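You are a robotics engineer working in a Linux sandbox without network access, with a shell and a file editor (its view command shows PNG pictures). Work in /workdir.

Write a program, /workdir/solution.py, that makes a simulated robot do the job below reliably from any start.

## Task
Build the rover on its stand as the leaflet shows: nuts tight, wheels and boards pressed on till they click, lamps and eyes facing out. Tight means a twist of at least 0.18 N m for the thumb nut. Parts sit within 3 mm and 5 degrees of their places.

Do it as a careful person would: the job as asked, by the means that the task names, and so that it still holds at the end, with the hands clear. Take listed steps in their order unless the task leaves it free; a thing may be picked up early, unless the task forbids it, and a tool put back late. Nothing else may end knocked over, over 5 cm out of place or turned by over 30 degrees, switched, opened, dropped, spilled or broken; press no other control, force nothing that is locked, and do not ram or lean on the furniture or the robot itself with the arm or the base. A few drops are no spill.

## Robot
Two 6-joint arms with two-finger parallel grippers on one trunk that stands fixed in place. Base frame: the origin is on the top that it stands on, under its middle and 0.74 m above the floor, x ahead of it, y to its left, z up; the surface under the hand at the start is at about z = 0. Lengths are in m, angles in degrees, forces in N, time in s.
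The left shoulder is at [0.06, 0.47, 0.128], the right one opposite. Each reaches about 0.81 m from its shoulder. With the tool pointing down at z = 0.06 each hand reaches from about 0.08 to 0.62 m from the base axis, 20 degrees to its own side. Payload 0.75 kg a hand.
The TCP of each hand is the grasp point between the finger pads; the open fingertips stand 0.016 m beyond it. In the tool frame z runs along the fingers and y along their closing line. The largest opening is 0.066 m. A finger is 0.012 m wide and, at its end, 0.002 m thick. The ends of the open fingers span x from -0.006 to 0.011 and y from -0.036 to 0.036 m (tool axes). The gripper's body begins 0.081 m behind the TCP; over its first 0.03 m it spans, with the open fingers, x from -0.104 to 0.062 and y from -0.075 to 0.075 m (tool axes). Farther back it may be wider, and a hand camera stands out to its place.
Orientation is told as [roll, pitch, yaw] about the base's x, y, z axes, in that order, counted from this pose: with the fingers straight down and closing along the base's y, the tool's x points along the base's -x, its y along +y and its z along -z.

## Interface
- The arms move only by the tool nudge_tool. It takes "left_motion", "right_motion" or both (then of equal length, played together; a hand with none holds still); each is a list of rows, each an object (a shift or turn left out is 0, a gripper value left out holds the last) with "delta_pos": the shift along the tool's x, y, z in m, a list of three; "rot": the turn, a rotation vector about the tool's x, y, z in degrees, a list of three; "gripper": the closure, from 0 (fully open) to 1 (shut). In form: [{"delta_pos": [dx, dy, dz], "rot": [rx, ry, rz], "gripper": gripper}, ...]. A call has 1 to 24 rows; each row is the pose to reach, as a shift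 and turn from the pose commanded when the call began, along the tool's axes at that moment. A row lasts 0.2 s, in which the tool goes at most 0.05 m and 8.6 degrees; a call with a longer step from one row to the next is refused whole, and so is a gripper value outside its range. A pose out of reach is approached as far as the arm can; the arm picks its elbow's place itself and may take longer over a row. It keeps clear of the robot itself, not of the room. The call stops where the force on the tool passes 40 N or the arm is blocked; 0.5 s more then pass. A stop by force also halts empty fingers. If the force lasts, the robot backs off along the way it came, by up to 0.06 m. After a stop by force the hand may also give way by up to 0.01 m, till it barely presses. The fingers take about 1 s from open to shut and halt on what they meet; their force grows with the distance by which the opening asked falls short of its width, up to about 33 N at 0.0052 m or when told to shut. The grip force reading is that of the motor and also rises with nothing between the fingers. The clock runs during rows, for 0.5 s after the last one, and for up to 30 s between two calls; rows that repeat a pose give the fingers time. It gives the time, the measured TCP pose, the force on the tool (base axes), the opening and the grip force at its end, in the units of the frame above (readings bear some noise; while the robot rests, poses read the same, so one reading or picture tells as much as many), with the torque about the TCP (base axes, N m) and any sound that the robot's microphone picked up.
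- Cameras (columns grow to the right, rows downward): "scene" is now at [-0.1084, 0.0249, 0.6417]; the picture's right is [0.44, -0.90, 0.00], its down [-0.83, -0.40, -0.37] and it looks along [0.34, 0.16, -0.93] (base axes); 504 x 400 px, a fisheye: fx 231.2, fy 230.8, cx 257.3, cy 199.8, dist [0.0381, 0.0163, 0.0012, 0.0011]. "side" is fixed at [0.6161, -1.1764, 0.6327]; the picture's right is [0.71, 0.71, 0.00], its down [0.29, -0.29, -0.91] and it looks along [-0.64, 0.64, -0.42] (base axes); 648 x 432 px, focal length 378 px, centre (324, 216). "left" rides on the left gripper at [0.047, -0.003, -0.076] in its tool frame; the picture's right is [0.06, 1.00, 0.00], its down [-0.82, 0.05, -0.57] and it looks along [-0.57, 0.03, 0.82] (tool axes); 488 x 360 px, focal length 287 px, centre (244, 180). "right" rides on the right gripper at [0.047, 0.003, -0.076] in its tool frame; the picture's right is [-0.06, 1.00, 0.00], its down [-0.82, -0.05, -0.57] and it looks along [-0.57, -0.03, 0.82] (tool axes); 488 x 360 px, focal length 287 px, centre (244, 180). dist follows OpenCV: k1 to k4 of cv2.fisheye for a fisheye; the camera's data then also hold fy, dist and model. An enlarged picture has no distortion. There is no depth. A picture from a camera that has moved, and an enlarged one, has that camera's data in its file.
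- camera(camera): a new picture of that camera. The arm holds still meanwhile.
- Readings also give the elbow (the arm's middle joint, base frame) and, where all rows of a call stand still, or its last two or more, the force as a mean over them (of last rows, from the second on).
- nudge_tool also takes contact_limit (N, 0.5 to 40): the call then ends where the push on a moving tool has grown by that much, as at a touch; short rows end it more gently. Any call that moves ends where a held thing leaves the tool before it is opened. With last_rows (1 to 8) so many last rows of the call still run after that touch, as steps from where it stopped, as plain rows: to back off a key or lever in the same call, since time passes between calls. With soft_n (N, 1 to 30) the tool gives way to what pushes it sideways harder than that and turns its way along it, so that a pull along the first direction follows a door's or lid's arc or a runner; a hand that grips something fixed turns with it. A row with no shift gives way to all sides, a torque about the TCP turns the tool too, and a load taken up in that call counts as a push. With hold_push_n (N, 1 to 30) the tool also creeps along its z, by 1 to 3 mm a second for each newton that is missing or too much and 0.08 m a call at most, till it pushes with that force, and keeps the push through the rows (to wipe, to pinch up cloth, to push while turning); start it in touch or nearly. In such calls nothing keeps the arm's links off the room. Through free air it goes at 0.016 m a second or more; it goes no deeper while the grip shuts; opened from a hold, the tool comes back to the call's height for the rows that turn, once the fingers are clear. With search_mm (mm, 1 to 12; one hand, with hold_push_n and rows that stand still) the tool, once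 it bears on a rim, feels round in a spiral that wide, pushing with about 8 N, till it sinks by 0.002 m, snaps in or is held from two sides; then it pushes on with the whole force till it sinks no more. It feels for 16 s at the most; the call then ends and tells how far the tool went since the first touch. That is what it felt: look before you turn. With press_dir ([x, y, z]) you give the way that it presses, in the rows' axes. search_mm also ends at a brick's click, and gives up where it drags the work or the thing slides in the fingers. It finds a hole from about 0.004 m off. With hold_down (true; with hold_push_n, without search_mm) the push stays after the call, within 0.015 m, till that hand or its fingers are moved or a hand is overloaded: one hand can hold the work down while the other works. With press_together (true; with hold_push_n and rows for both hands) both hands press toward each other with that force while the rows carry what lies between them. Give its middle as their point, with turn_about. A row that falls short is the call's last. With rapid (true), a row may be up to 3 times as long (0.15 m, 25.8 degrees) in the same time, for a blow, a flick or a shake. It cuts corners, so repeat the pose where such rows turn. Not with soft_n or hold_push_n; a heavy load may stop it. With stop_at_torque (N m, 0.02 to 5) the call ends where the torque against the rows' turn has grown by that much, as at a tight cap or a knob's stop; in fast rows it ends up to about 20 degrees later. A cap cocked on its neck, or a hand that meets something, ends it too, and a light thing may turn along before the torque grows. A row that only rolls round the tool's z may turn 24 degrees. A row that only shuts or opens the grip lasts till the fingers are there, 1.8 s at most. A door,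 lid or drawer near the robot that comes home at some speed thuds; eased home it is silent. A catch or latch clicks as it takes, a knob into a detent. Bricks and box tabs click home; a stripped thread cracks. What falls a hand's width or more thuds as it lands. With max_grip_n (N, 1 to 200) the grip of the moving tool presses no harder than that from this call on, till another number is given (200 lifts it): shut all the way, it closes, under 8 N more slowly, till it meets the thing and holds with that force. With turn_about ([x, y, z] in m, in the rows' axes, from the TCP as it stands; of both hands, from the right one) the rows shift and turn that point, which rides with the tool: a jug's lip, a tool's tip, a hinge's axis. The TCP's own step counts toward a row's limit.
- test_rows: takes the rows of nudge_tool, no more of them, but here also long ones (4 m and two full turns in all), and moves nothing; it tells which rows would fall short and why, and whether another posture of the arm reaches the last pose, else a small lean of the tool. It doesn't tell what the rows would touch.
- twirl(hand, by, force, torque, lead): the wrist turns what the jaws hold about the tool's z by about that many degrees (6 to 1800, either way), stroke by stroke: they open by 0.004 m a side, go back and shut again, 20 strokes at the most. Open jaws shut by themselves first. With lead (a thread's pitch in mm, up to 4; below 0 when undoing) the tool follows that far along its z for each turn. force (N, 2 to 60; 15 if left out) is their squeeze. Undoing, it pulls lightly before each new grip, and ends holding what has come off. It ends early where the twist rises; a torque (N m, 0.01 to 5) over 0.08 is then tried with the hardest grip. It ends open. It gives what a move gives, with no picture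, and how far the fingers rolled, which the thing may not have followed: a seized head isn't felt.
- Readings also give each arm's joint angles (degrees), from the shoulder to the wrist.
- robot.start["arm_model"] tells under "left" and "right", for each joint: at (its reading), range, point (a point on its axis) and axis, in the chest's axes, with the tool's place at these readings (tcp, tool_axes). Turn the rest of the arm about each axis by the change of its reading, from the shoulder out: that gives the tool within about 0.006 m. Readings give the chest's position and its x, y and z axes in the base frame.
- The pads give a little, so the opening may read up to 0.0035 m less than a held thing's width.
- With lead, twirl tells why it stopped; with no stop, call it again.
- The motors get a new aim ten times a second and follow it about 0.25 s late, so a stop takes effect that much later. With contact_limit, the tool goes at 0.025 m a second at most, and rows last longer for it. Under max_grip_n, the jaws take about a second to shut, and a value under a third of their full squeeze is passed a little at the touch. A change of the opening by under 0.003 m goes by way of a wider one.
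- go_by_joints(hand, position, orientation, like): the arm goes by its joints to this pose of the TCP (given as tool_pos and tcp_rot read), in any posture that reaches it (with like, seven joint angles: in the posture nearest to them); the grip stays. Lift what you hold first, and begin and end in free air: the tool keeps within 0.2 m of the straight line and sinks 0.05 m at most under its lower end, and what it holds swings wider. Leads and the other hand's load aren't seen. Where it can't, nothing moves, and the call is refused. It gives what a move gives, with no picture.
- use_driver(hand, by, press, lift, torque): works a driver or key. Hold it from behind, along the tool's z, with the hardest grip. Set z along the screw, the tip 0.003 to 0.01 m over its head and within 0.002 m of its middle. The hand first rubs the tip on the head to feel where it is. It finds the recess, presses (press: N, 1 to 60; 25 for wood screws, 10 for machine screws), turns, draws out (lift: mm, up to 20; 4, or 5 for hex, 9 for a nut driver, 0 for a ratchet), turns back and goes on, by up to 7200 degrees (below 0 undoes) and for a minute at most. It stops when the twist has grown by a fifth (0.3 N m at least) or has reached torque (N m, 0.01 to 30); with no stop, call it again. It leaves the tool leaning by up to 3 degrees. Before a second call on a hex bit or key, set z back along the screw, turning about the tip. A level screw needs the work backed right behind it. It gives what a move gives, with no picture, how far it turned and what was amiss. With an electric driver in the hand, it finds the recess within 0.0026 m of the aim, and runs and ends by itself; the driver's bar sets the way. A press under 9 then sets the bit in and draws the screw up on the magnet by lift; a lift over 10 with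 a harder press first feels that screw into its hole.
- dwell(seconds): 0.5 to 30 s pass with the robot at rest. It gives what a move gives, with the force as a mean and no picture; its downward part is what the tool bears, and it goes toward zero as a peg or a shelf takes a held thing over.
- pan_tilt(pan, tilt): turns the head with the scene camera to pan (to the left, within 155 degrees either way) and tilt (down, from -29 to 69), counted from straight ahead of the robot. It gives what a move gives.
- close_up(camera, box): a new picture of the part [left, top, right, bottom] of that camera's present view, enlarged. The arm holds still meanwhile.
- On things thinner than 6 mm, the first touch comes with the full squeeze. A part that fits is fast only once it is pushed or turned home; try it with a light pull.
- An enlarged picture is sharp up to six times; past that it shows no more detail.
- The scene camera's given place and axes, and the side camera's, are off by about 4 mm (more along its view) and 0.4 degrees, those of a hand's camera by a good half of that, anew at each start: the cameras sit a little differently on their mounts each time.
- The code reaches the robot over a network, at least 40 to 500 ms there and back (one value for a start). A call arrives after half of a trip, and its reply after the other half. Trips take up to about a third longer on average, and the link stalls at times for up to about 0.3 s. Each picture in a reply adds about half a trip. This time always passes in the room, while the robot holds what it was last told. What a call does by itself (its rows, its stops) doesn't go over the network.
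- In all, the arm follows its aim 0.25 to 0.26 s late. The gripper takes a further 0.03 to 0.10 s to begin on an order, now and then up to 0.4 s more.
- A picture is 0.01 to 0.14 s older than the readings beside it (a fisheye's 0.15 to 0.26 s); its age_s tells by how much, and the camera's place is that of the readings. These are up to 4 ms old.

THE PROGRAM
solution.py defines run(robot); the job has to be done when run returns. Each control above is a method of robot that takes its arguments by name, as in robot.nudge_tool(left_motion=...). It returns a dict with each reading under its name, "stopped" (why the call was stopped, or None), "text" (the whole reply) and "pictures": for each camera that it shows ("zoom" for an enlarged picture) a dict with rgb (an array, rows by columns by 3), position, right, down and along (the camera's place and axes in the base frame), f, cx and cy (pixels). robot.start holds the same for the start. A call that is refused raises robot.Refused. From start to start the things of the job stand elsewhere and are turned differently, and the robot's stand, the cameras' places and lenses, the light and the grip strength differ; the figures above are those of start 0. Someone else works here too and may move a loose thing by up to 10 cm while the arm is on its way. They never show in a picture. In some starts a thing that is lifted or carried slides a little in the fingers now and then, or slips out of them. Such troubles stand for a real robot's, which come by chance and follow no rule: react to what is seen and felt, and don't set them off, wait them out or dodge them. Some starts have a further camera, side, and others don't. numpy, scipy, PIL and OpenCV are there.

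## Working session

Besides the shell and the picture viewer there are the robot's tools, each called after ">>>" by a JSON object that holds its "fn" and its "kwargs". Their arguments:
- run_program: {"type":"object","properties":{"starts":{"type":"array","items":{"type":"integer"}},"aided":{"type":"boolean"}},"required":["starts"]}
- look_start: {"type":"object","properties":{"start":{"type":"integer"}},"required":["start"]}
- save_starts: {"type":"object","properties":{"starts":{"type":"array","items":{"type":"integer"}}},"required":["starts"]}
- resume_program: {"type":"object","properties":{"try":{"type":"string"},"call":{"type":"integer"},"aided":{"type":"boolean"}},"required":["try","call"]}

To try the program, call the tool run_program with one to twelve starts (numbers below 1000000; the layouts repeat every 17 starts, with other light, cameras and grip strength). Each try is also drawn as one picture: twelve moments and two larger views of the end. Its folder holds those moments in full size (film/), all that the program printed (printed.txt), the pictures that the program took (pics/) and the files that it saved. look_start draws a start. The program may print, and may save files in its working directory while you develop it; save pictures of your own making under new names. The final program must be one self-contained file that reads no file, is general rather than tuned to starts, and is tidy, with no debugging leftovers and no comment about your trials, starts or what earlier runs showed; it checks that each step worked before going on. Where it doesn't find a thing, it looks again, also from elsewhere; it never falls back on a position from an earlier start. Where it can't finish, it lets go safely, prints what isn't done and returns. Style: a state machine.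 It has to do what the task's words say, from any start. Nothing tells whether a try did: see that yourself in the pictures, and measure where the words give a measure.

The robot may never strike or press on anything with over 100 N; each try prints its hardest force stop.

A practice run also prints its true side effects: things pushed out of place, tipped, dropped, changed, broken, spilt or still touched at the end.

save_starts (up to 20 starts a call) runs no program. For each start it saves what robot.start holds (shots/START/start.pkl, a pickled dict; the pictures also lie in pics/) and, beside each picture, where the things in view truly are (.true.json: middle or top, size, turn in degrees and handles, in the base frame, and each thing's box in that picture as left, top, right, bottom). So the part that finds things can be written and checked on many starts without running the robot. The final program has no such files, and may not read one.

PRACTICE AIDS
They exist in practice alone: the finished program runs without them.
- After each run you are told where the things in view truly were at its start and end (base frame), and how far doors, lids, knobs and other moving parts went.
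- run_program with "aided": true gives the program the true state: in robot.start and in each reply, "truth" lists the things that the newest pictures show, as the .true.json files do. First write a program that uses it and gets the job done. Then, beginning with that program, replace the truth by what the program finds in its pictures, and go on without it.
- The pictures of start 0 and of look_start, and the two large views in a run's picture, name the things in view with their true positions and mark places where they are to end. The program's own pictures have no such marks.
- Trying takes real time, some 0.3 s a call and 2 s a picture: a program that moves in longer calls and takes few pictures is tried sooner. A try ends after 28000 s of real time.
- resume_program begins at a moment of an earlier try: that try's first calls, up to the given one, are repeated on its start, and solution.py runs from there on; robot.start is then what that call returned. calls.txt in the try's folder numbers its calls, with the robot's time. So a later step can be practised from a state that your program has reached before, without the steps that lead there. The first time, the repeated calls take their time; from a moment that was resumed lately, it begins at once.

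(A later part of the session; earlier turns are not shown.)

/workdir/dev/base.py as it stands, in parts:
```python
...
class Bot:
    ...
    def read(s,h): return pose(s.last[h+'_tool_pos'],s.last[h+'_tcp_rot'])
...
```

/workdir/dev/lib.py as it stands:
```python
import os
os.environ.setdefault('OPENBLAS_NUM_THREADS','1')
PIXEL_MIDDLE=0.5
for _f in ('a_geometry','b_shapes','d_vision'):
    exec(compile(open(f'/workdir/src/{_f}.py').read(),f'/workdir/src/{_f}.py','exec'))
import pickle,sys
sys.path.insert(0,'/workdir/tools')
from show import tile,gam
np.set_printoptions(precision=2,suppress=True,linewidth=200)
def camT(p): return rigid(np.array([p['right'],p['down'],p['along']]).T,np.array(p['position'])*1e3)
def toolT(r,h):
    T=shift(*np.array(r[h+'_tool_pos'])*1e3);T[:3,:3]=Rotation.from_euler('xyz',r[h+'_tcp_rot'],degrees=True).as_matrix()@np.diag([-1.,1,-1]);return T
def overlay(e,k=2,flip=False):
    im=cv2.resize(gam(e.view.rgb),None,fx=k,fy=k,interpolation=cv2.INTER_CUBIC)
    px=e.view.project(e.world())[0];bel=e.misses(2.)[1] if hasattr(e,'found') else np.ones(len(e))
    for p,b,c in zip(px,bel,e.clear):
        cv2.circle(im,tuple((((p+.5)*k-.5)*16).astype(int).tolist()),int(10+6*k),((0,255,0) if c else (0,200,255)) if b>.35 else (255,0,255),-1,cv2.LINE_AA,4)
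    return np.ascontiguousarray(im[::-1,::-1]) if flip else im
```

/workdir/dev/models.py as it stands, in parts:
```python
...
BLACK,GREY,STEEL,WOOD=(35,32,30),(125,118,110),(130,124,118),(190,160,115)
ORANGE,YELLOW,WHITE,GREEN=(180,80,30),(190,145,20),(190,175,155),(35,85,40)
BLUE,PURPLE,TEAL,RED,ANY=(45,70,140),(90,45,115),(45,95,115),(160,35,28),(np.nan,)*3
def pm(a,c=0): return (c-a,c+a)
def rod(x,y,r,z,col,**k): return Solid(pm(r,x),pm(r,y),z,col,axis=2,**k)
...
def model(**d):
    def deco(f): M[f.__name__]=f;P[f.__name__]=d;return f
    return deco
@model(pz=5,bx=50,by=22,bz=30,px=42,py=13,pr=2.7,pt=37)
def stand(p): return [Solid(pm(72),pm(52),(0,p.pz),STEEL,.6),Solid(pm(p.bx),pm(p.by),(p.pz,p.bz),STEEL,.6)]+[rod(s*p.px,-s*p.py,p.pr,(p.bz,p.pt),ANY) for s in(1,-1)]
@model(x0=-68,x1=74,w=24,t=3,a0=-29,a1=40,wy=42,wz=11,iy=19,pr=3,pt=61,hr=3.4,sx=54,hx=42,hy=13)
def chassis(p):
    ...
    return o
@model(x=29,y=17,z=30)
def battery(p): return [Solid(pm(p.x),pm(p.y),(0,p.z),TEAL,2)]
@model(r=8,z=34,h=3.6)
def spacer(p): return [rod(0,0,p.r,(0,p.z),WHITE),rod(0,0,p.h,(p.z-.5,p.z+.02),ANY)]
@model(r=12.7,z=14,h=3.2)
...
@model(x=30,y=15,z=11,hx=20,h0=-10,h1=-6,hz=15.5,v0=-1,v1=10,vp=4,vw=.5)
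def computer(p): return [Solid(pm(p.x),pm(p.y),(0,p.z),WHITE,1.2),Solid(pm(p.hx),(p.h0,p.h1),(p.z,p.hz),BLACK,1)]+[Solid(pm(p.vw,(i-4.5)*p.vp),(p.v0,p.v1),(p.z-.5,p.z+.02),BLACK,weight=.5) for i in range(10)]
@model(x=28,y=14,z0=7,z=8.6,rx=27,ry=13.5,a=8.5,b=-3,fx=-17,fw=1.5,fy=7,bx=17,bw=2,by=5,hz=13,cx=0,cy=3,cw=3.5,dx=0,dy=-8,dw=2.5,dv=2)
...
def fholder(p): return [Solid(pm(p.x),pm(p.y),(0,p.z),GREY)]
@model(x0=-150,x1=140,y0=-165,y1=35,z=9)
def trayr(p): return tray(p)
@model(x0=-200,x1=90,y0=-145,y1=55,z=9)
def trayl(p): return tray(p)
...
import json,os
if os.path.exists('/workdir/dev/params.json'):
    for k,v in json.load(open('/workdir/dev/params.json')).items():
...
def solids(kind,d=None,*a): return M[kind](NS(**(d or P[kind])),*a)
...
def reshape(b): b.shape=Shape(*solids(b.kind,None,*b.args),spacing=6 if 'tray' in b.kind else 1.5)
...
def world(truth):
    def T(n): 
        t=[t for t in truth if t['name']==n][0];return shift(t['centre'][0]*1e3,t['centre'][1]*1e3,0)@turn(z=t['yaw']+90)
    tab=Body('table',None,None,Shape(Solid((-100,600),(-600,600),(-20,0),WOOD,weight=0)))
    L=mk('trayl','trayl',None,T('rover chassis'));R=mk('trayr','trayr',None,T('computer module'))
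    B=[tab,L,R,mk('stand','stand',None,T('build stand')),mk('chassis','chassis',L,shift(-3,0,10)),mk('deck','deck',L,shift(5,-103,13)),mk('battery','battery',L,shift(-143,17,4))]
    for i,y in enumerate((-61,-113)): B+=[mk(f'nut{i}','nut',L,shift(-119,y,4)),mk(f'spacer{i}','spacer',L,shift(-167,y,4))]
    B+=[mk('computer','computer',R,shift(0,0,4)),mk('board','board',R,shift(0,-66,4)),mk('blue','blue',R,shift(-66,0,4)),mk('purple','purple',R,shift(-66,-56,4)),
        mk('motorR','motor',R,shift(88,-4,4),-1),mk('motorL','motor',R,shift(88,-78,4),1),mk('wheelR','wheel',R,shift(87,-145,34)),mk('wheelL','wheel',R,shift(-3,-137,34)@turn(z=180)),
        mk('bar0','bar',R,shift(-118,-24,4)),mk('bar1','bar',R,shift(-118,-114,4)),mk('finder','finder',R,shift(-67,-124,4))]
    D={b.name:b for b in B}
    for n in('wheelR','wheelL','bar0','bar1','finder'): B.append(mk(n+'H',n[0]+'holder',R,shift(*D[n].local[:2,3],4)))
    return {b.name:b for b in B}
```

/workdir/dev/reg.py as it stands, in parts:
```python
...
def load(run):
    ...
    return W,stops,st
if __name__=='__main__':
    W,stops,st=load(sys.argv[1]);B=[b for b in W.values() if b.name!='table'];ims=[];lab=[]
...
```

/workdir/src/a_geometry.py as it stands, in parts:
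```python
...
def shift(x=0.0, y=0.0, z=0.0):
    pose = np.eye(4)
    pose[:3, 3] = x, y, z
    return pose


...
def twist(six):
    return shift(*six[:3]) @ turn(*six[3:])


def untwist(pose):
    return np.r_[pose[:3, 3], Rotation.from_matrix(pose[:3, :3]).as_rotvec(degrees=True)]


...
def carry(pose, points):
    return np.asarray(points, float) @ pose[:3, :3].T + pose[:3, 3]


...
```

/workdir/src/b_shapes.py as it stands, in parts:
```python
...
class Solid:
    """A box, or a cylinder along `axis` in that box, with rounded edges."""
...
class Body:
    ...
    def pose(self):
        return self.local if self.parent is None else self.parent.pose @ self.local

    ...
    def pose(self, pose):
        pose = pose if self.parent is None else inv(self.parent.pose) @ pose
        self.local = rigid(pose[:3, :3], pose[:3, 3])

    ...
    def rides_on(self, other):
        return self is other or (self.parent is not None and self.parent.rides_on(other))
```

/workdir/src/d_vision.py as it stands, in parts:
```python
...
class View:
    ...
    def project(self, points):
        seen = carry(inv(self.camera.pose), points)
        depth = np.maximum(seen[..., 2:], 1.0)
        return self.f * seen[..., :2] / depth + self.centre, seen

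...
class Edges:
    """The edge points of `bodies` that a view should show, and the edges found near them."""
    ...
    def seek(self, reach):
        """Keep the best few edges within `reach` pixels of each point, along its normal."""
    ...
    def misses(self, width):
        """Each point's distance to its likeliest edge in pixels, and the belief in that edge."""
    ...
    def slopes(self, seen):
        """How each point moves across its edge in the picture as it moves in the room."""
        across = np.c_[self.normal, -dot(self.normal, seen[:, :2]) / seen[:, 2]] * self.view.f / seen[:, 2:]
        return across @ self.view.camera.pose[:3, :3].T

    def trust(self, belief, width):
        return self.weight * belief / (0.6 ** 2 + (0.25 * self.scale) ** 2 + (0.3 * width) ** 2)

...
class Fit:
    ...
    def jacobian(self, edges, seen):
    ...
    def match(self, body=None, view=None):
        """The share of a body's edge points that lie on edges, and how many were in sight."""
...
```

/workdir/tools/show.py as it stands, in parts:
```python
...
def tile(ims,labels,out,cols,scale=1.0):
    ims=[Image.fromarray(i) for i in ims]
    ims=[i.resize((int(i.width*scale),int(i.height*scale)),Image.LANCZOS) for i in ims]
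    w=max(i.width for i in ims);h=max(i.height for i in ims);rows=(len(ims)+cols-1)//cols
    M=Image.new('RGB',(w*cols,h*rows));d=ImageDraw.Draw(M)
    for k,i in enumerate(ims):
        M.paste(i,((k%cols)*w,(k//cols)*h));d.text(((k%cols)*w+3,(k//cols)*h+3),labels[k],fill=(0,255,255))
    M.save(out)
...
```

View /workdir/tmp/a.png

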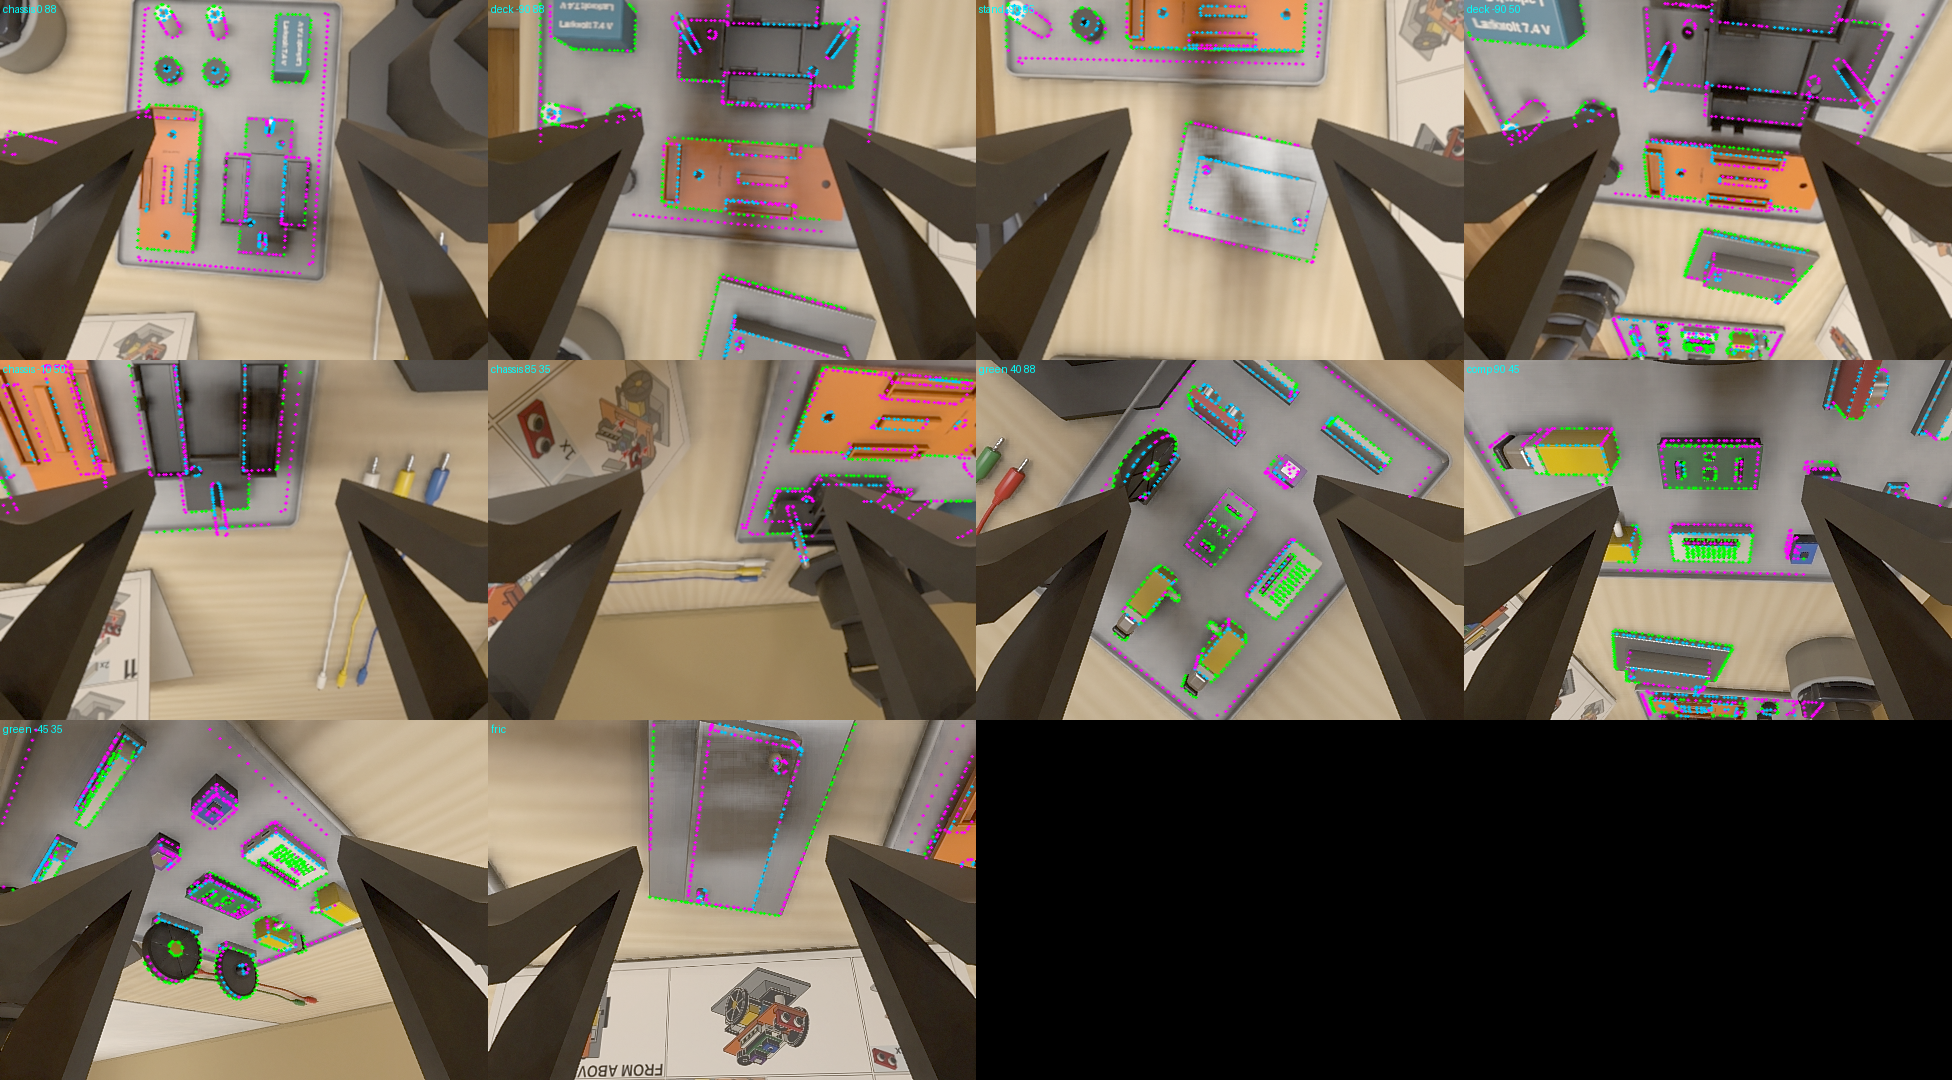

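```bash
cd /workdir/dev; sed -i 's/@model(x0=-200,x1=90,y0=-145,y1=55,z=9)/@model(x0=-205,x1=96,y0=-154,y1=66,z=9)/; s/@model(x0=-150,x1=140,y0=-165,y1=35,z=9)/@model(x0=-153,x1=143,y0=-172,y1=38,z=9)/' models.py; cat > ba.py <<'E'
from reg import *
KNOWN={'computer':{'x':30,'y':15},'battery':{'x':29,'y':17,'z':30},'wheel':{'r':30},'bar':{'y':26},'finder':{'y':22},'spacer':{'r':8,'z':34},'motor':{'x0':-32}}
def dshape(b):
    d=P[b.kind];g=lambda dd:np.array([[s.lo,s.hi] for s in solids(b.kind,dd,*b.args)]);z=g(d)
    return {k:(g({**d,k:d[k]+.01})-z)/.01 for k in d}
def ba(sets,reaches,sig=2.,kinds=None):
    names=[(k,a) for k in P for a in P[k] if kinds is None or k in kinds];pi={n:i for i,n in enumerate(names)};n=len(names);free={}
    for W,stops,fr in sets:
        for b,s in fr.items(): free[b]=(n,np.maximum(np.array(s,float),1e-4));n+=6
    for reach in reaches:
        E=[]
        for W,stops,fr in sets:
            for s in stops:
                WW=getattr(s,'W',W);B=[b for b in WW.values() if b.name!='table']
                s.edges=[Edges(v,B,list(WW.values())+s.occ) for v in s.views]
                for e in s.edges:
                    if len(e): e.seek(reach);E.append(e)
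        D={}
        for e in E:
            e.dp=np.zeros((len(e),3,len(names)),np.float32)
            for i,b in enumerate(e.bodies):
                m=np.flatnonzero(e.body==i)
                if not len(m) or (kinds and b.kind not in kinds): continue
                if b not in D: D[b]=dshape(b)
                sh=b.shape;ow=sh.owner[e.index[m]];lo=np.array([s.lo for s in sh.solids])[ow];hi=np.array([s.hi for s in sh.solids])[ow]
                u=np.where(sh.flank[e.index[m]][:,None],(e.points[m]-lo)/(hi-lo),sh.place[e.index[m]])
                for a,d in D[b].items(): e.dp[m,:,pi[b.kind,a]]=d[ow,0]*(1-u)+d[ow,1]*u
        for width in np.geomspace(reach*.7,max(1,reach/5),4):
            H=np.zeros((n,n));g=np.zeros(n)
            for (k,a),i in pi.items():
                H[i,i]+=1/sig**2
                if a in KNOWN.get(k,{}): H[i,i]+=1e5;g[i]+=1e5*(KNOWN[k][a]-P[k][a])
            for b,(i,s) in free.items():
                if not hasattr(b,'L0'): b.L0=b.local
                H[i:i+6,i:i+6]+=np.diag(1/s**2);g[i:i+6]-=untwist(inv(b.L0)@b.local)/s**2
            for e in E:
                miss,bel,seen=e.misses(width);f=Fit.__new__(Fit);vis=[e.bodies[i] for i in set(e.body)]
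                f.free=[b for b in free if e.view.camera.rides_on(b) or any(v.rides_on(b) for v in vis)]
                R=np.array([b.pose[:3,:3] for b in e.bodies])[e.body];sl=np.einsum('ni,nij->nj',e.slopes(seen),R)
                J=np.hstack([np.einsum('nj,njk->nk',sl,e.dp),f.jacobian(e,seen)]);idx=np.r_[np.arange(len(names)),np.concatenate([free[b][0]+np.arange(6) for b in f.free])]
                t=e.trust(bel,width);H[np.ix_(idx,idx)]+=J.T@(J*t[:,None]);g[idx]+=J.T@(t*miss)
            x=np.linalg.solve(H,g)
            for (k,a),i in pi.items(): P[k][a]+=x[i]
            for b,(i,s) in free.items(): b.local=b.local@twist(x[i:i+6])
            for e in E: e.points=e.points+e.dp@x[:len(names)]
        for b in {b for e in E for b in e.bodies}: reshape(b)
        f.edges=E;print(reach,np.array(f.match()),flush=True)
        for e in E: del e.dp
def freedom(W,stops):
    fr={s.hand:([4,4,6,.4,.4,.4] if s.c=='scene' else [10,10,10,5,5,5]) for s in stops}
    for b in W.values():
        if b.name=='table':continue
        fr[b]=[3,3,0,0,0,2] if b.parent is None else [3,3,0,0,0,.1]
        if b.kind in('chassis','deck'): fr[b]=[3,3,2,0,0,.01]
        if b.kind=='wheel': fr[b]=[3,3,.5,2,0,.5]
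        if b.name in('computer','nut0'): fr[b]=[0]*6
    return fr
def first(W,stops):
    B=[b for b in W.values() if b.name!='table']
    for s in stops:
        sc=list(W.values())+s.occ
        if s.c=='scene': Fit(s.views,B,sc,{s.hand:[4,4,6,.4,.4,.4]},(12,6,4),slide=25)
        else: Fit(s.views[:1],B,sc,{s.hand:[8,8,8,4,4,4]},(16,10,6,4),slide=40)
def report(sets):
    for k in P: print(k,' '.join(f'{a}={v:.2f}' for a,v in P[k].items()))
    for n,b in sets[0][0].items():
        if b.parent: print(n,*[untwist(S[0][n].local) for S in sets])
if __name__=='__main__':
    sets=[]
    for run in('004_start10','004_start5'):
        W,stops,st=load(run);stops=[s for s in stops if s.tag!='fric' and s.tag not in('chassis -10 50','chassis 30 32','chassis 85 35')];first(W,stops);sets.append((W,stops,freedom(W,stops)))
    ba(sets,(20,14),.05);ba(sets,(12,10,8,6,5,4,4));report(sets)
    json.dump(P,open('params.json','w'));pickle.dump(sets,open('/workdir/tmp/sets.pkl','wb'))
E
time python3 ba.py
```

```text
20 [    0.7  49671.58]
14 [    0.77 50416.76]
12 [    0.81 50921.1 ]
10 [    0.82 50439.51]
8 [    0.82 50338.41]
6 [    0.82 50301.41]
5 [    0.82 50407.  ]
4 [    0.82 50404.77]
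4 [    0.83 50370.14]
stand pz=8.06 bx=52.00 by=23.93 bz=30.08 px=42.02 py=13.09 pr=2.75 pt=38.80
chassis x0=-68.23 x1=74.10 w=23.97 t=21.05 a0=-26.79 a1=42.33 wy=41.25 wz=30.94 iy=18.42 pr=2.80 pt=67.91 hr=3.66 sx=54.18 hx=42.15 hy=13.05
deck x0=-83.34 x1=70.20 t=0.24 hx=54.20 hr=3.45 rx=20.17 ry=2.88 rz=5.21 sx=27.80 s0=19.72 s1=30.17 sz=4.57 f0=-83.17 f1=-71.21 fy=24.64 fz=6.71
battery x=29.00 y=17.00 z=30.00
spacer r=8.00 z=34.00 h=3.26
nut r=13.03 z=13.72 h=3.12
motor x0=-32.00 x1=4.76 y=9.20 z=21.91 sx=-21.13 sz=11.18 sr=2.58 sy=21.23 c1=11.81 cy=8.32 cz=10.90 m1=27.00 my=8.00 mz=10.00 e1=31.79 ey=6.85 ez=9.24
wheel r=30.00 t=4.46 hr=5.58 hy=13.68 cr=7.03 cy=-4.79
computer x=30.00 y=15.00 z=10.95 hx=20.13 h0=-11.22 h1=-6.92 hz=15.31 v0=-0.01 v1=10.97 vp=4.02 vw=0.63
board x=30.12 y=15.08 z0=7.82 z=9.77 rx=29.01 ry=14.88 a=9.32 b=-3.94 fx=-18.19 fw=1.65 fy=7.07 bx=17.97 bw=2.46 by=5.04 hz=14.72 cx=0.31 cy=3.95 cw=3.60 dx=0.01 dy=-8.11 dw=3.02 dv=1.94
blue x=8.02 y=11.04 z0=10.73 z=10.96 bx=7.87 by=10.90 c=2.92
purple x=8.09 y=11.07 z0=10.66 z=10.86 bx=7.91 by=10.93 cx=4.65 cy=5.84 cz=13.34
bar x=3.01 y=26.00 z=16.99 sy=24.08 s0=6.91 s1=15.27 lp=12.08 lw=2.47 lz=10.95
finder x=3.97 y=22.00 z=26.78 ey=12.03 ez=17.61 er=7.42 ex=-10.97
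wholder x=19.91 y=7.08 z=7.92
bholder x=4.52 y=27.77 z=4.74
fholder x=5.58 y=23.34 z=6.07
trayr x0=-153.25 x1=143.03 y0=-166.30 y1=40.66 z=12.01
trayl x0=-198.64 x1=97.08 y0=-157.88 y1=67.49 z=12.21
chassis [-2.63  0.08  3.99 -0.   -0.    0.  ] [-2.7   0.04  3.99 -0.   -0.    0.  ]
deck [   5.41 -103.17   16.5     0.     -0.     -0.  ] [   5.36 -103.19   16.65    0.     -0.     -0.  ]
battery [-143.19   17.09    4.      0.      0.     -0.01] [-143.15   17.21    4.      0.      0.      0.02]
nut0 [-119.  -61.    4.    0.    0.   -0.] [-119.  -61.    4.    0.    0.   -0.]
spacer0 [-167.14  -61.11    4.      0.      0.     -0.  ] [-167.11  -61.11    4.      0.      0.      0.  ]
nut1 [-119.02 -113.14    4.      0.      0.     -0.  ] [-119.08 -113.15    4.      0.      0.      0.  ]
spacer1 [-167.15 -113.24    4.     -0.      0.     -0.  ] [-167.2  -113.28    4.     -0.      0.     -0.  ]
computer [-0. -0.  4.  0. -0. -0.] [ 0.  0.  4.  0. -0. -0.]
board [  0.12 -67.38   4.    -0.    -0.    -0.04] [  0.06 -67.33   4.    -0.    -0.    -0.03]
blue [-70.4    3.94   4.     0.    -0.     0.02] [-70.31   4.     4.    -0.    -0.     0.01]
purple [-70.26 -52.31   4.    -0.    -0.     0.01] [-70.32 -52.21   4.    -0.    -0.    -0.  ]
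motorR [88.54 -3.57  4.   -0.    0.   -0.02] [88.44 -3.62  4.   -0.    0.   -0.06]
motorL [ 88.6  -77.89   4.    -0.     0.     0.03] [ 88.43 -77.89   4.     0.    -0.    -0.  ]
wheelR [  87.89 -146.08   33.94    0.79    0.      0.09] [  87.68 -146.1    33.93    0.68   -0.      0.09]
wheelL [  -2.54 -137.1    33.89   -0.     -1.36  179.84] [  -2.65 -137.07   33.78   -0.     -1.71  179.93]
bar0 [-118.66  -24.16    4.      0.     -0.      0.04] [-118.62  -24.04    4.      0.     -0.      0.03]
bar1 [-118.55 -114.81    4.     -0.      0.      0.05] [-118.55 -114.54    4.      0.      0.      0.06]
finder [ -66.99 -124.73    4.      0.     -0.     -0.04] [ -67.16 -124.58    4.      0.     -0.      0.05]
wheelRH [  86.05 -147.07    4.      0.      0.     -0.  ] [  85.86 -147.07    4.     -0.      0.     -0.  ]
wheelLH [  -4.53 -137.99    4.      0.     -0.     -0.  ] [  -3.16 -137.81    4.     -0.      0.      0.  ]
bar0H [-118.54  -24.13    4.      0.     -0.      0.01] [-118.38  -24.42    4.     -0.     -0.     -0.  ]
bar1H [-118.28 -112.94    4.     -0.     -0.      0.  ] [-118.45 -112.98    4.      0.     -0.      0.01]
finderH [ -66.98 -124.41    4.      0.     -0.     -0.02] [ -67.24 -124.13    4.     -0.     -0.     -0.01]
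real	1m13.396s
user	1m11.458s
sys	0m2.036s
```

```bash
cd /workdir/dev; cat > ortho.py <<'E'
from ba import *
def ortho(v,T,ax,c,ur,vr,k=7,g=.45):
    u=np.arange(ur[0],ur[1],1/k);w=np.arange(vr[1],vr[0],-1/k);U,V=np.meshgrid(u,w);C=np.full_like(U,c)
    X=np.stack({'z':(U,V,C),'y':(U,C,V),'x':(C,U,V)}[ax],-1)
    im=cv2.remap(v.rgb,v.project(carry(T,X))[0].astype(np.float32),None,cv2.INTER_CUBIC);im=gam(im,g)
    for a in range(-100,100,5):
        for b in range(-100,100,5): cv2.circle(im,(int((a-ur[0])*k),int((vr[1]-b)*k)),1 if a%10==0 and b%10==0 else 0,(0,255,255),-1)
        if a%10==0:
            cv2.putText(im,str(a),(int((a-ur[0])*k)-8,im.shape[0]-3),0,.4,(0,0,255));cv2.putText(im,str(a),(0,int((vr[1]-a)*k)+4),0,.4,(0,0,255))
    return im
if __name__=='__main__':
    sets=pickle.load(open('/workdir/tmp/sets.pkl','rb'));W,stops,_=sets[0]
    W2,st2,_=load('004_start10');ex=[s for s in st2 if s.tag in('chassis -10 50','chassis 30 32','chassis 85 35')];first(W,ex)
    V={int(v.tag.split()[0]):v for s in stops+ex for v in s.views}
    T=W['chassis'].pose@shift(z=18);D=W['deck'].pose@shift(z=-3)
    ims=[ortho(V[17],T,'z',12,(-60,60),(-48,48)),ortho(V[39],T,'x',-27,(-60,60),(-20,76)),ortho(V[43],T,'y',-42,(-60,60),(-30,66)),ortho(V[47],T,'y',-42,(-40,80),(-30,66)),ortho(V[20],D,'z',9,(-88,32),(-35,35)),ortho(V[48],D,'y',-30,(-88,32),(-20,50))]
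    tile(ims,['']*6,'/workdir/tmp/a.png',2)
E
python3 ortho.py
```

```text
(no output)
```

View /workdir/tmp/a.png

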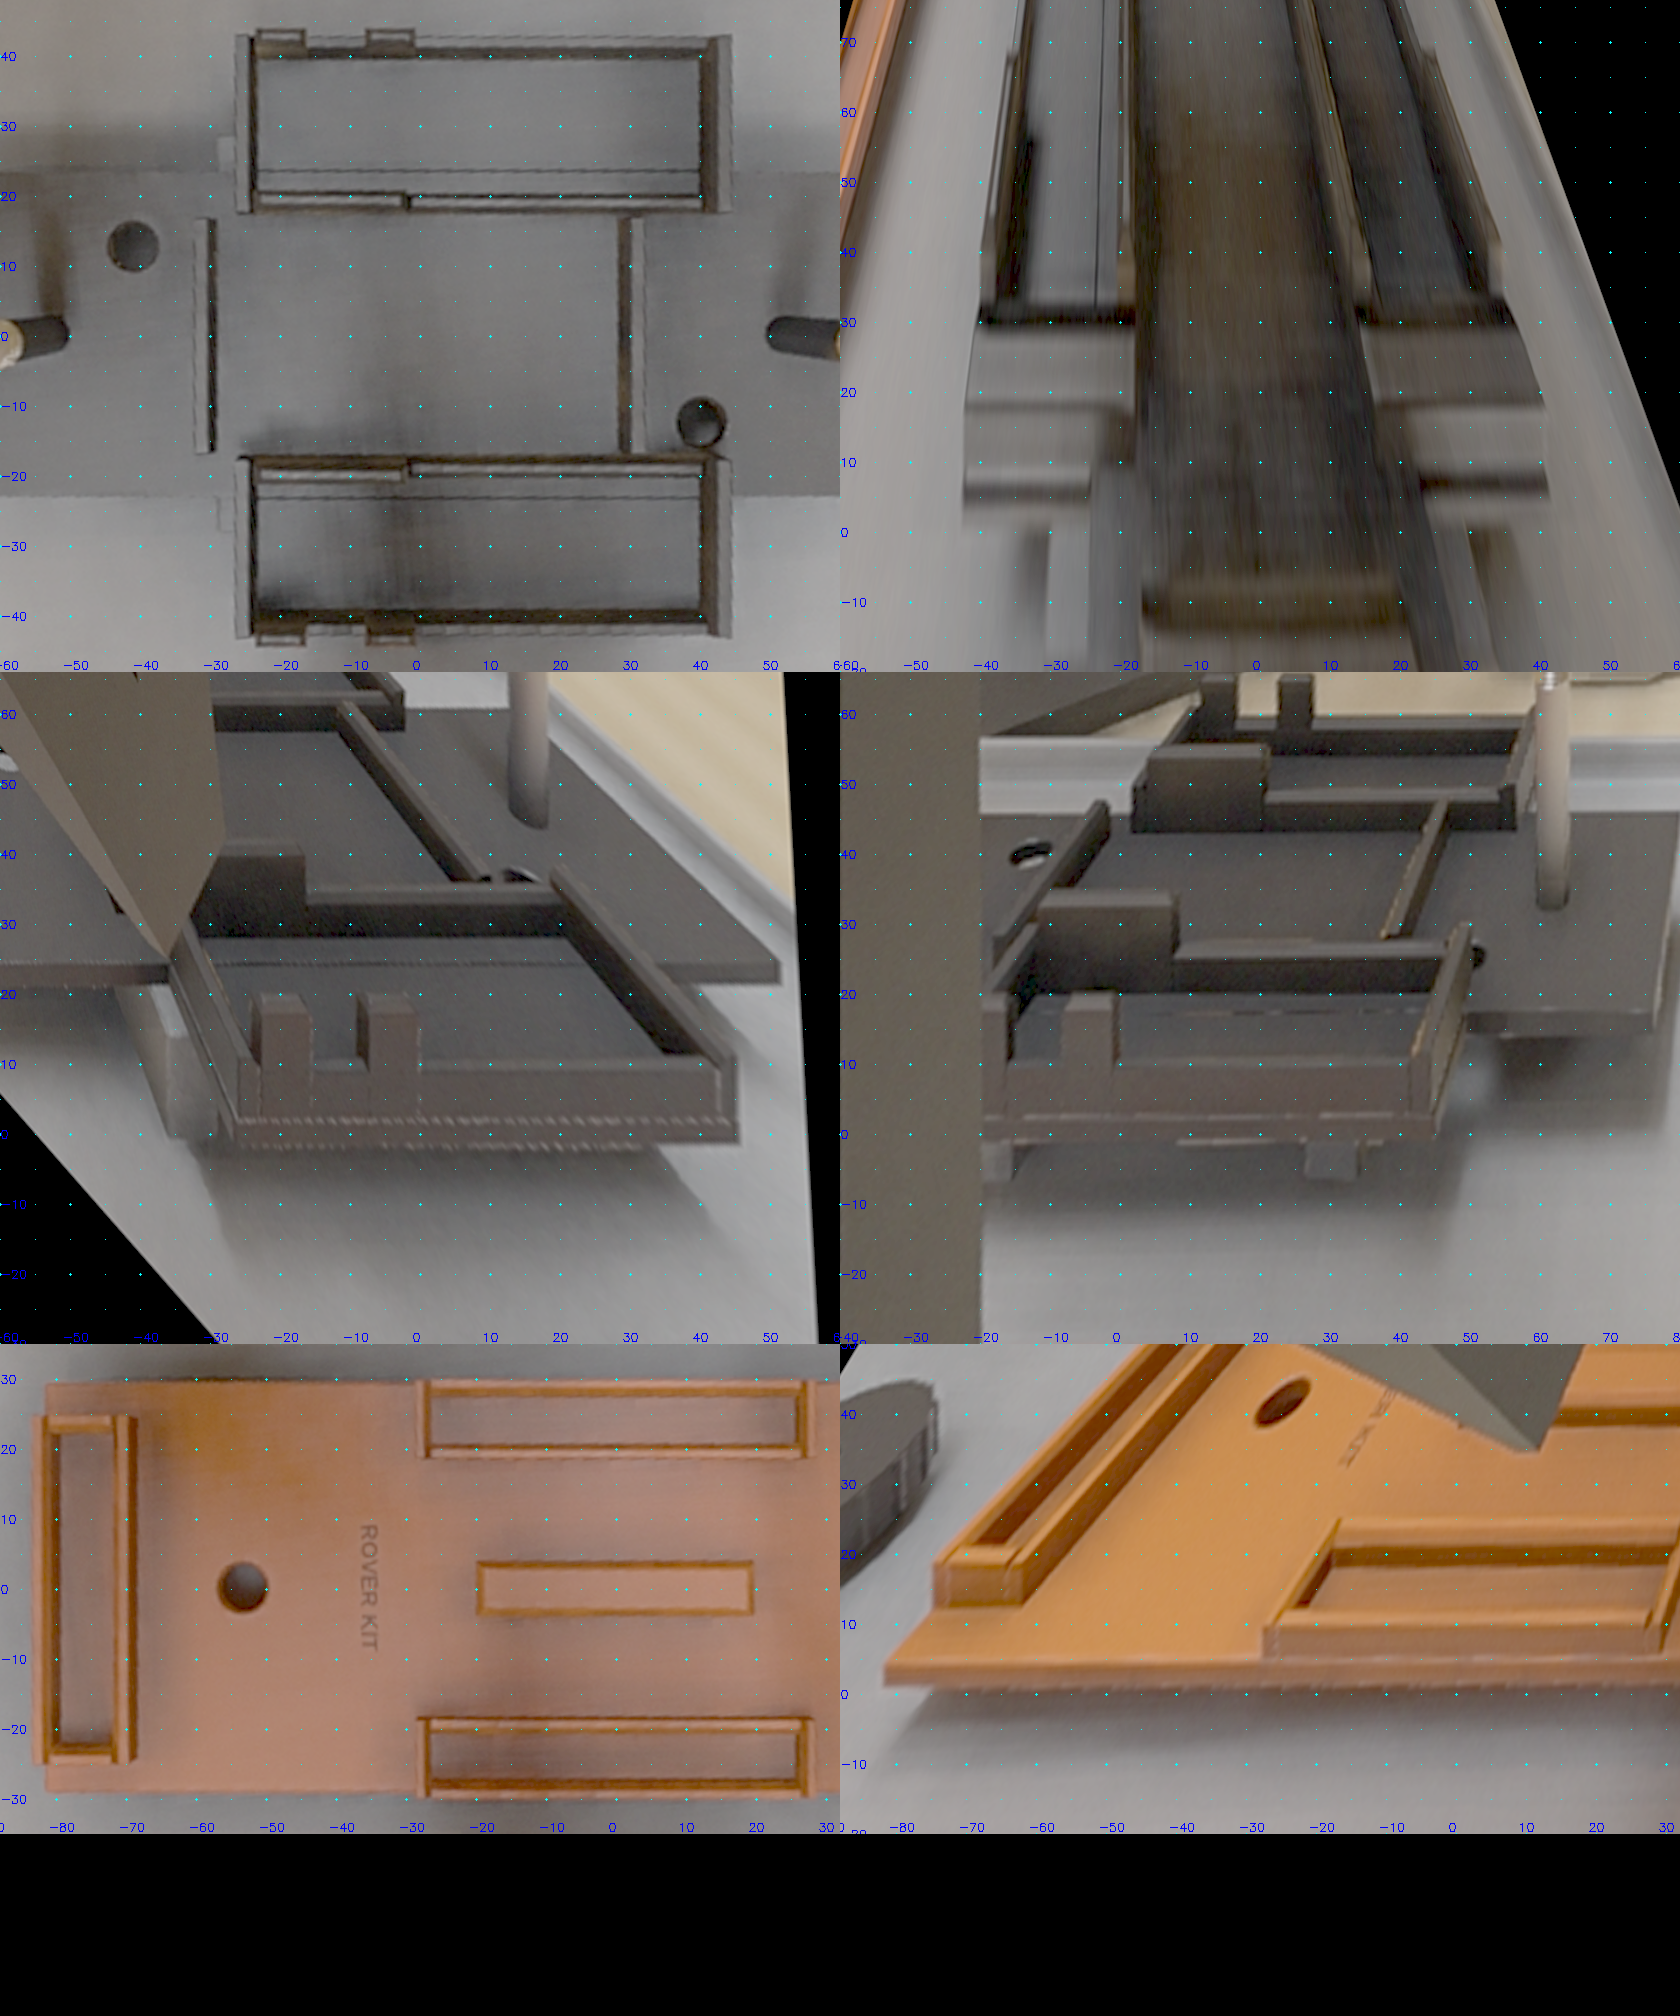

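```bash
cd /workdir/dev; python3 - <<'E'
import re,json
s=open('models.py').read()
a=s.index('@model(x0=-68');b=s.index('@model(x=29,y=17')
s=s[:a]+'''@model(x0=-68,x1=74,w=24,t=3,a0=-25.5,a1=43.5,ai0=-23.4,ai1=41.4,wy=42,wi=39.7,wz=10,ez=11,iy=18.3,io=20.3,tz=19,pr=3,pt=50,hr=3.5,sx=54,hx=42,hy=13,b0=29.6,b1=31.6,by=17.5,bz=11,t0=-23,t1=-16,t2=-8,t3=-1)
def chassis(p):
    o=[Solid((p.x0,p.x1),pm(p.w),(0,p.t),BLACK),Solid((p.a0,p.a1),pm(p.wy),(0,p.t),BLACK)]
    for s in(1,-1):
        O,I,A=(s*p.wi,s*p.wy),(s*p.iy,s*p.io),(s*p.iy,s*p.wy)
        o+=[Solid(x,y,(p.t,z),BLACK,weight=.5) for x,y,z in(((p.ai0,p.ai1),O,p.wz),((p.ai0,p.ai1),I,p.wz),((p.a0,p.ai0),A,p.ez),((p.ai1,p.a1),A,p.ez),((s*p.b0,s*p.b1),pm(p.by),p.bz))]
        o+=[Solid(x,y,(p.wz,p.tz),BLACK,weight=.5) for x,y in(((p.t0,p.t1),O),((p.t2,p.t3),O),((p.t0,p.t3),I))]
        o+=[rod(s*p.sx,0,p.pr,(p.t,p.pt),ANY,rounding=1),rod(s*p.hx,-s*p.hy,p.hr,(p.t-.05,p.t+.02),ANY,weight=.5)]
    return o
@model(x0=-83,x1=70,t=3,hx=54,hr=3.5,rx=20,ry=4,rz=8,sx=28,sxi=26.4,s0=19,s0i=20.6,s1i=27.4,s1=29,sz=9,f0=-82.4,f0i=-80.4,f1i=-71.6,f1=-69.6,fy=24.4,fyi=22.4,fz=11)
def deck(p):
    o=[Solid((p.x0,p.x1),pm(30),(0,p.t),ORANGE),Solid(pm(p.rx),pm(p.ry),(p.t,p.rz),ORANGE,.8)]
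    o+=[Solid(x,pm(p.fy),(p.t,p.fz),ORANGE,weight=.5) for x in((p.f0,p.f0i),(p.f1i,p.f1))]
    for s in(1,-1):
        o+=[Solid(x,y,(p.t,z),ORANGE,weight=.5) for x,y,z in((pm(p.sx),(s*p.s0,s*p.s0i),p.sz),(pm(p.sx),(s*p.s1i,s*p.s1),p.sz),((p.sxi,p.sx),(s*p.s0i,s*p.s1i),p.sz),((-p.sxi,-p.sx),(s*p.s0i,s*p.s1i),p.sz),((p.f0i,p.f1i),(s*p.fyi,s*p.fy),p.fz))]
        o+=[rod(s*p.hx,0,p.hr,(p.t-.05,p.t+.02),ANY,weight=.5)]
    return o
'''+s[b:]
s=s.replace("shift(-3,0,10)","shift(-2.7,0,22)").replace("shift(5,-103,13)","shift(5.2,-103,13.3)").replace("shift(0,-66,4)","shift(0,-67,4)").replace("shift(-66,0,4)","shift(-70,4,4)").replace("shift(-66,-56,4)","shift(-70,-52,4)").replace("shift(88,-4,4)","shift(88,-3.5,4)").replace("shift(88,-78,4)","shift(88,-77.5,4)").replace("shift(87,-145,34)","shift(87.3,-145.4,34)").replace("shift(-3,-137,34)","shift(-2.6,-136.4,34)").replace("shift(-67,-124,4)","shift(-66.7,-124,4)")
s=s.replace("(p.z-.5,p.z+.02),ANY)","(p.z-.05,p.z+.02),ANY,weight=.5)").replace("(p.z-.5,p.z+.02),BLACK,weight=.5","(p.z-.05,p.z+.02),BLACK,weight=.3").replace("(p.bz,p.pt),ANY)","(p.bz,p.pt),ANY,rounding=1.5)")
open('models.py','w').write(s)
P=json.load(open('params.json'));del P['chassis'],P['deck']
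for k in('blue','purple'):P[k].update(z0=9,z=11)
json.dump(P,open('params.json','w'))
s=open('ba.py').read()
s=s.replace("'motor':{'x0':-32}}","'motor':{'x0':-32},'chassis':{'t':3,'sx':54,'hx':42},'deck':{'t':3,'hx':54},'blue':{'z0':9,'y':11},'purple':{'z0':9,'y':11},'board':{'x':30,'y':15}}").replace("H[i,i]+=1e5;g[i]+=1e5*","H[i,i]+=1e6;g[i]+=1e6*").replace(" and s.tag not in('chassis -10 50','chassis 30 32','chassis 85 35')","")
open('ba.py','w').write(s)
E
python3 ba.py | cut -c1-420| grep -v 'H \[' | tail -41; cat > ov.py <<'E'
from ba import *
sets=pickle.load(open('/workdir/tmp/sets.pkl','rb'));W,stops,_=sets[0]
E={int(e.view.tag.split()[0]):e for s in stops for e in s.edges}
ids=[int(a) for a in sys.argv[1:]]
tile([overlay(E[i],1.3,True) for i in ids],[str(i) for i in ids],'/workdir/tmp/a.png',3)
E
python3 ov.py 17 39 43 48 30 81 93 101 83
```

```text
6 [    0.81 57401.04]
5 [    0.81 57293.57]
4 [    0.81 57293.56]
4 [    0.82 57203.06]
stand pz=8.00 bx=52.06 by=23.42 bz=30.09 px=42.14 py=13.03 pr=3.03 pt=36.46
chassis x0=-68.16 x1=74.16 w=24.13 t=3.00 a0=-26.79 a1=44.54 ai0=-24.67 ai1=42.42 wy=43.11 wi=41.85 wz=10.33 ez=12.34 iy=18.32 io=18.45 tz=18.10 pr=2.79 pt=51.09 hr=3.63 sx=54.00 hx=42.00 hy=13.06 b0=31.48 b1=31.50 by=18.63 bz=8.13 t0=-23.32 t1=-16.18 t2=-7.98 t3=-0.92
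deck x0=-83.13 x1=70.14 t=3.00 hx=54.00 hr=3.49 rx=20.28 ry=2.74 rz=8.86 sx=28.34 sxi=28.28 s0=19.41 s0i=18.98 s1i=30.11 s1=30.09 sz=7.61 f0=-82.36 f0i=-82.31 f1i=-69.74 f1=-69.91 fy=25.13 fyi=24.70 fz=8.91
battery x=29.00 y=17.00 z=30.00
spacer r=8.00 z=34.00 h=3.35
nut r=13.10 z=13.29 h=3.16
motor x0=-32.00 x1=4.77 y=9.21 z=21.74 sx=-21.15 sz=11.04 sr=2.57 sy=21.19 c1=11.77 cy=8.34 cz=10.83 m1=27.03 my=8.00 mz=10.00 e1=31.76 ey=6.82 ez=9.15
wheel r=30.00 t=4.42 hr=5.55 hy=15.36 cr=7.03 cy=-4.81
computer x=30.00 y=15.00 z=10.87 hx=20.13 h0=-11.21 h1=-6.90 hz=15.23 v0=0.03 v1=10.96 vp=4.02 vw=0.61
board x=30.00 y=15.00 z0=7.76 z=9.78 rx=28.97 ry=14.91 a=9.35 b=-3.92 fx=-18.16 fw=1.66 fy=7.05 bx=17.95 bw=2.48 by=5.04 hz=14.68 cx=0.25 cy=3.96 cw=3.58 dx=0.02 dy=-8.08 dw=3.01 dv=1.92
blue x=8.01 y=11.00 z0=9.00 z=10.98 bx=7.88 by=10.88 c=2.93
purple x=8.09 y=11.00 z0=9.00 z=10.88 bx=7.89 by=10.91 cx=4.72 cy=5.82 cz=13.27
bar x=3.00 y=26.00 z=17.10 sy=24.05 s0=7.07 s1=15.38 lp=12.07 lw=2.47 lz=11.09
finder x=3.95 y=22.00 z=26.85 ey=12.02 ez=17.70 er=7.46 ex=-11.01
wholder x=17.00 y=7.14 z=7.86
bholder x=4.53 y=27.73 z=4.92
fholder x=5.61 y=23.32 z=6.05
trayr x0=-153.26 x1=142.83 y0=-166.47 y1=40.77 z=11.77
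trayl x0=-198.71 x1=97.11 y0=-157.87 y1=67.71 z=12.21
chassis [-2.5   0.16 21.6  -0.   -0.   -0.  ] [-2.55  0.17 21.73 -0.   -0.    0.  ]
deck [   5.46 -103.25   13.69    0.     -0.      0.  ] [   5.33 -103.23   13.95   -0.     -0.      0.  ]
battery [-143.19   17.24    4.      0.      0.     -0.01] [-143.21   17.36    4.      0.      0.      0.03]
nut0 [-119.  -61.    4.    0.    0.   -0.] [-119.  -61.    4.    0.    0.   -0.]
spacer0 [-167.18  -61.19    4.      0.      0.      0.  ] [-167.23  -61.22    4.      0.      0.      0.  ]
nut1 [-118.93 -113.26    4.     -0.     -0.     -0.  ] [-119.07 -113.31    4.      0.      0.      0.  ]
spacer1 [-167.16 -113.48    4.     -0.      0.     -0.  ] [-167.24 -113.5     4.     -0.      0.     -0.  ]
computer [-0. -0.  4.  0.  0. -0.] [ 0.  0.  4.  0.  0. -0.]
board [ -0.06 -67.36   4.    -0.     0.     0.02] [  0.01 -67.27   4.     0.    -0.     0.01]
blue [-70.42   3.96   4.    -0.    -0.    -0.01] [-70.25   3.98   4.     0.     0.    -0.02]
purple [-70.36 -52.36   4.     0.     0.    -0.01] [-70.27 -52.2    4.     0.    -0.     0.  ]
motorR [88.47 -3.54  4.    0.    0.    0.  ] [88.42 -3.58  4.   -0.    0.   -0.04]
motorL [ 88.43 -77.85   4.    -0.     0.     0.04] [ 88.36 -77.79   4.     0.     0.     0.01]
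wheelR [  87.6  -146.02   33.74    0.85    0.      0.13] [  87.57 -145.95   33.71    0.79   -0.      0.08]
wheelL [  -2.77 -137.04   33.88    0.      1.41 -179.91] [  -2.68 -136.97   33.7    -0.     -1.96  179.98]
bar0 [-118.74  -24.24    4.      0.     -0.      0.01] [-118.55  -24.04    4.      0.     -0.      0.03]
bar1 [-118.77 -114.74    4.     -0.      0.      0.04] [-118.53 -114.42    4.      0.      0.      0.04]
finder [ -67.28 -124.65    4.      0.      0.      0.02] [ -67.15 -124.48    4.      0.     -0.      0.03]
```

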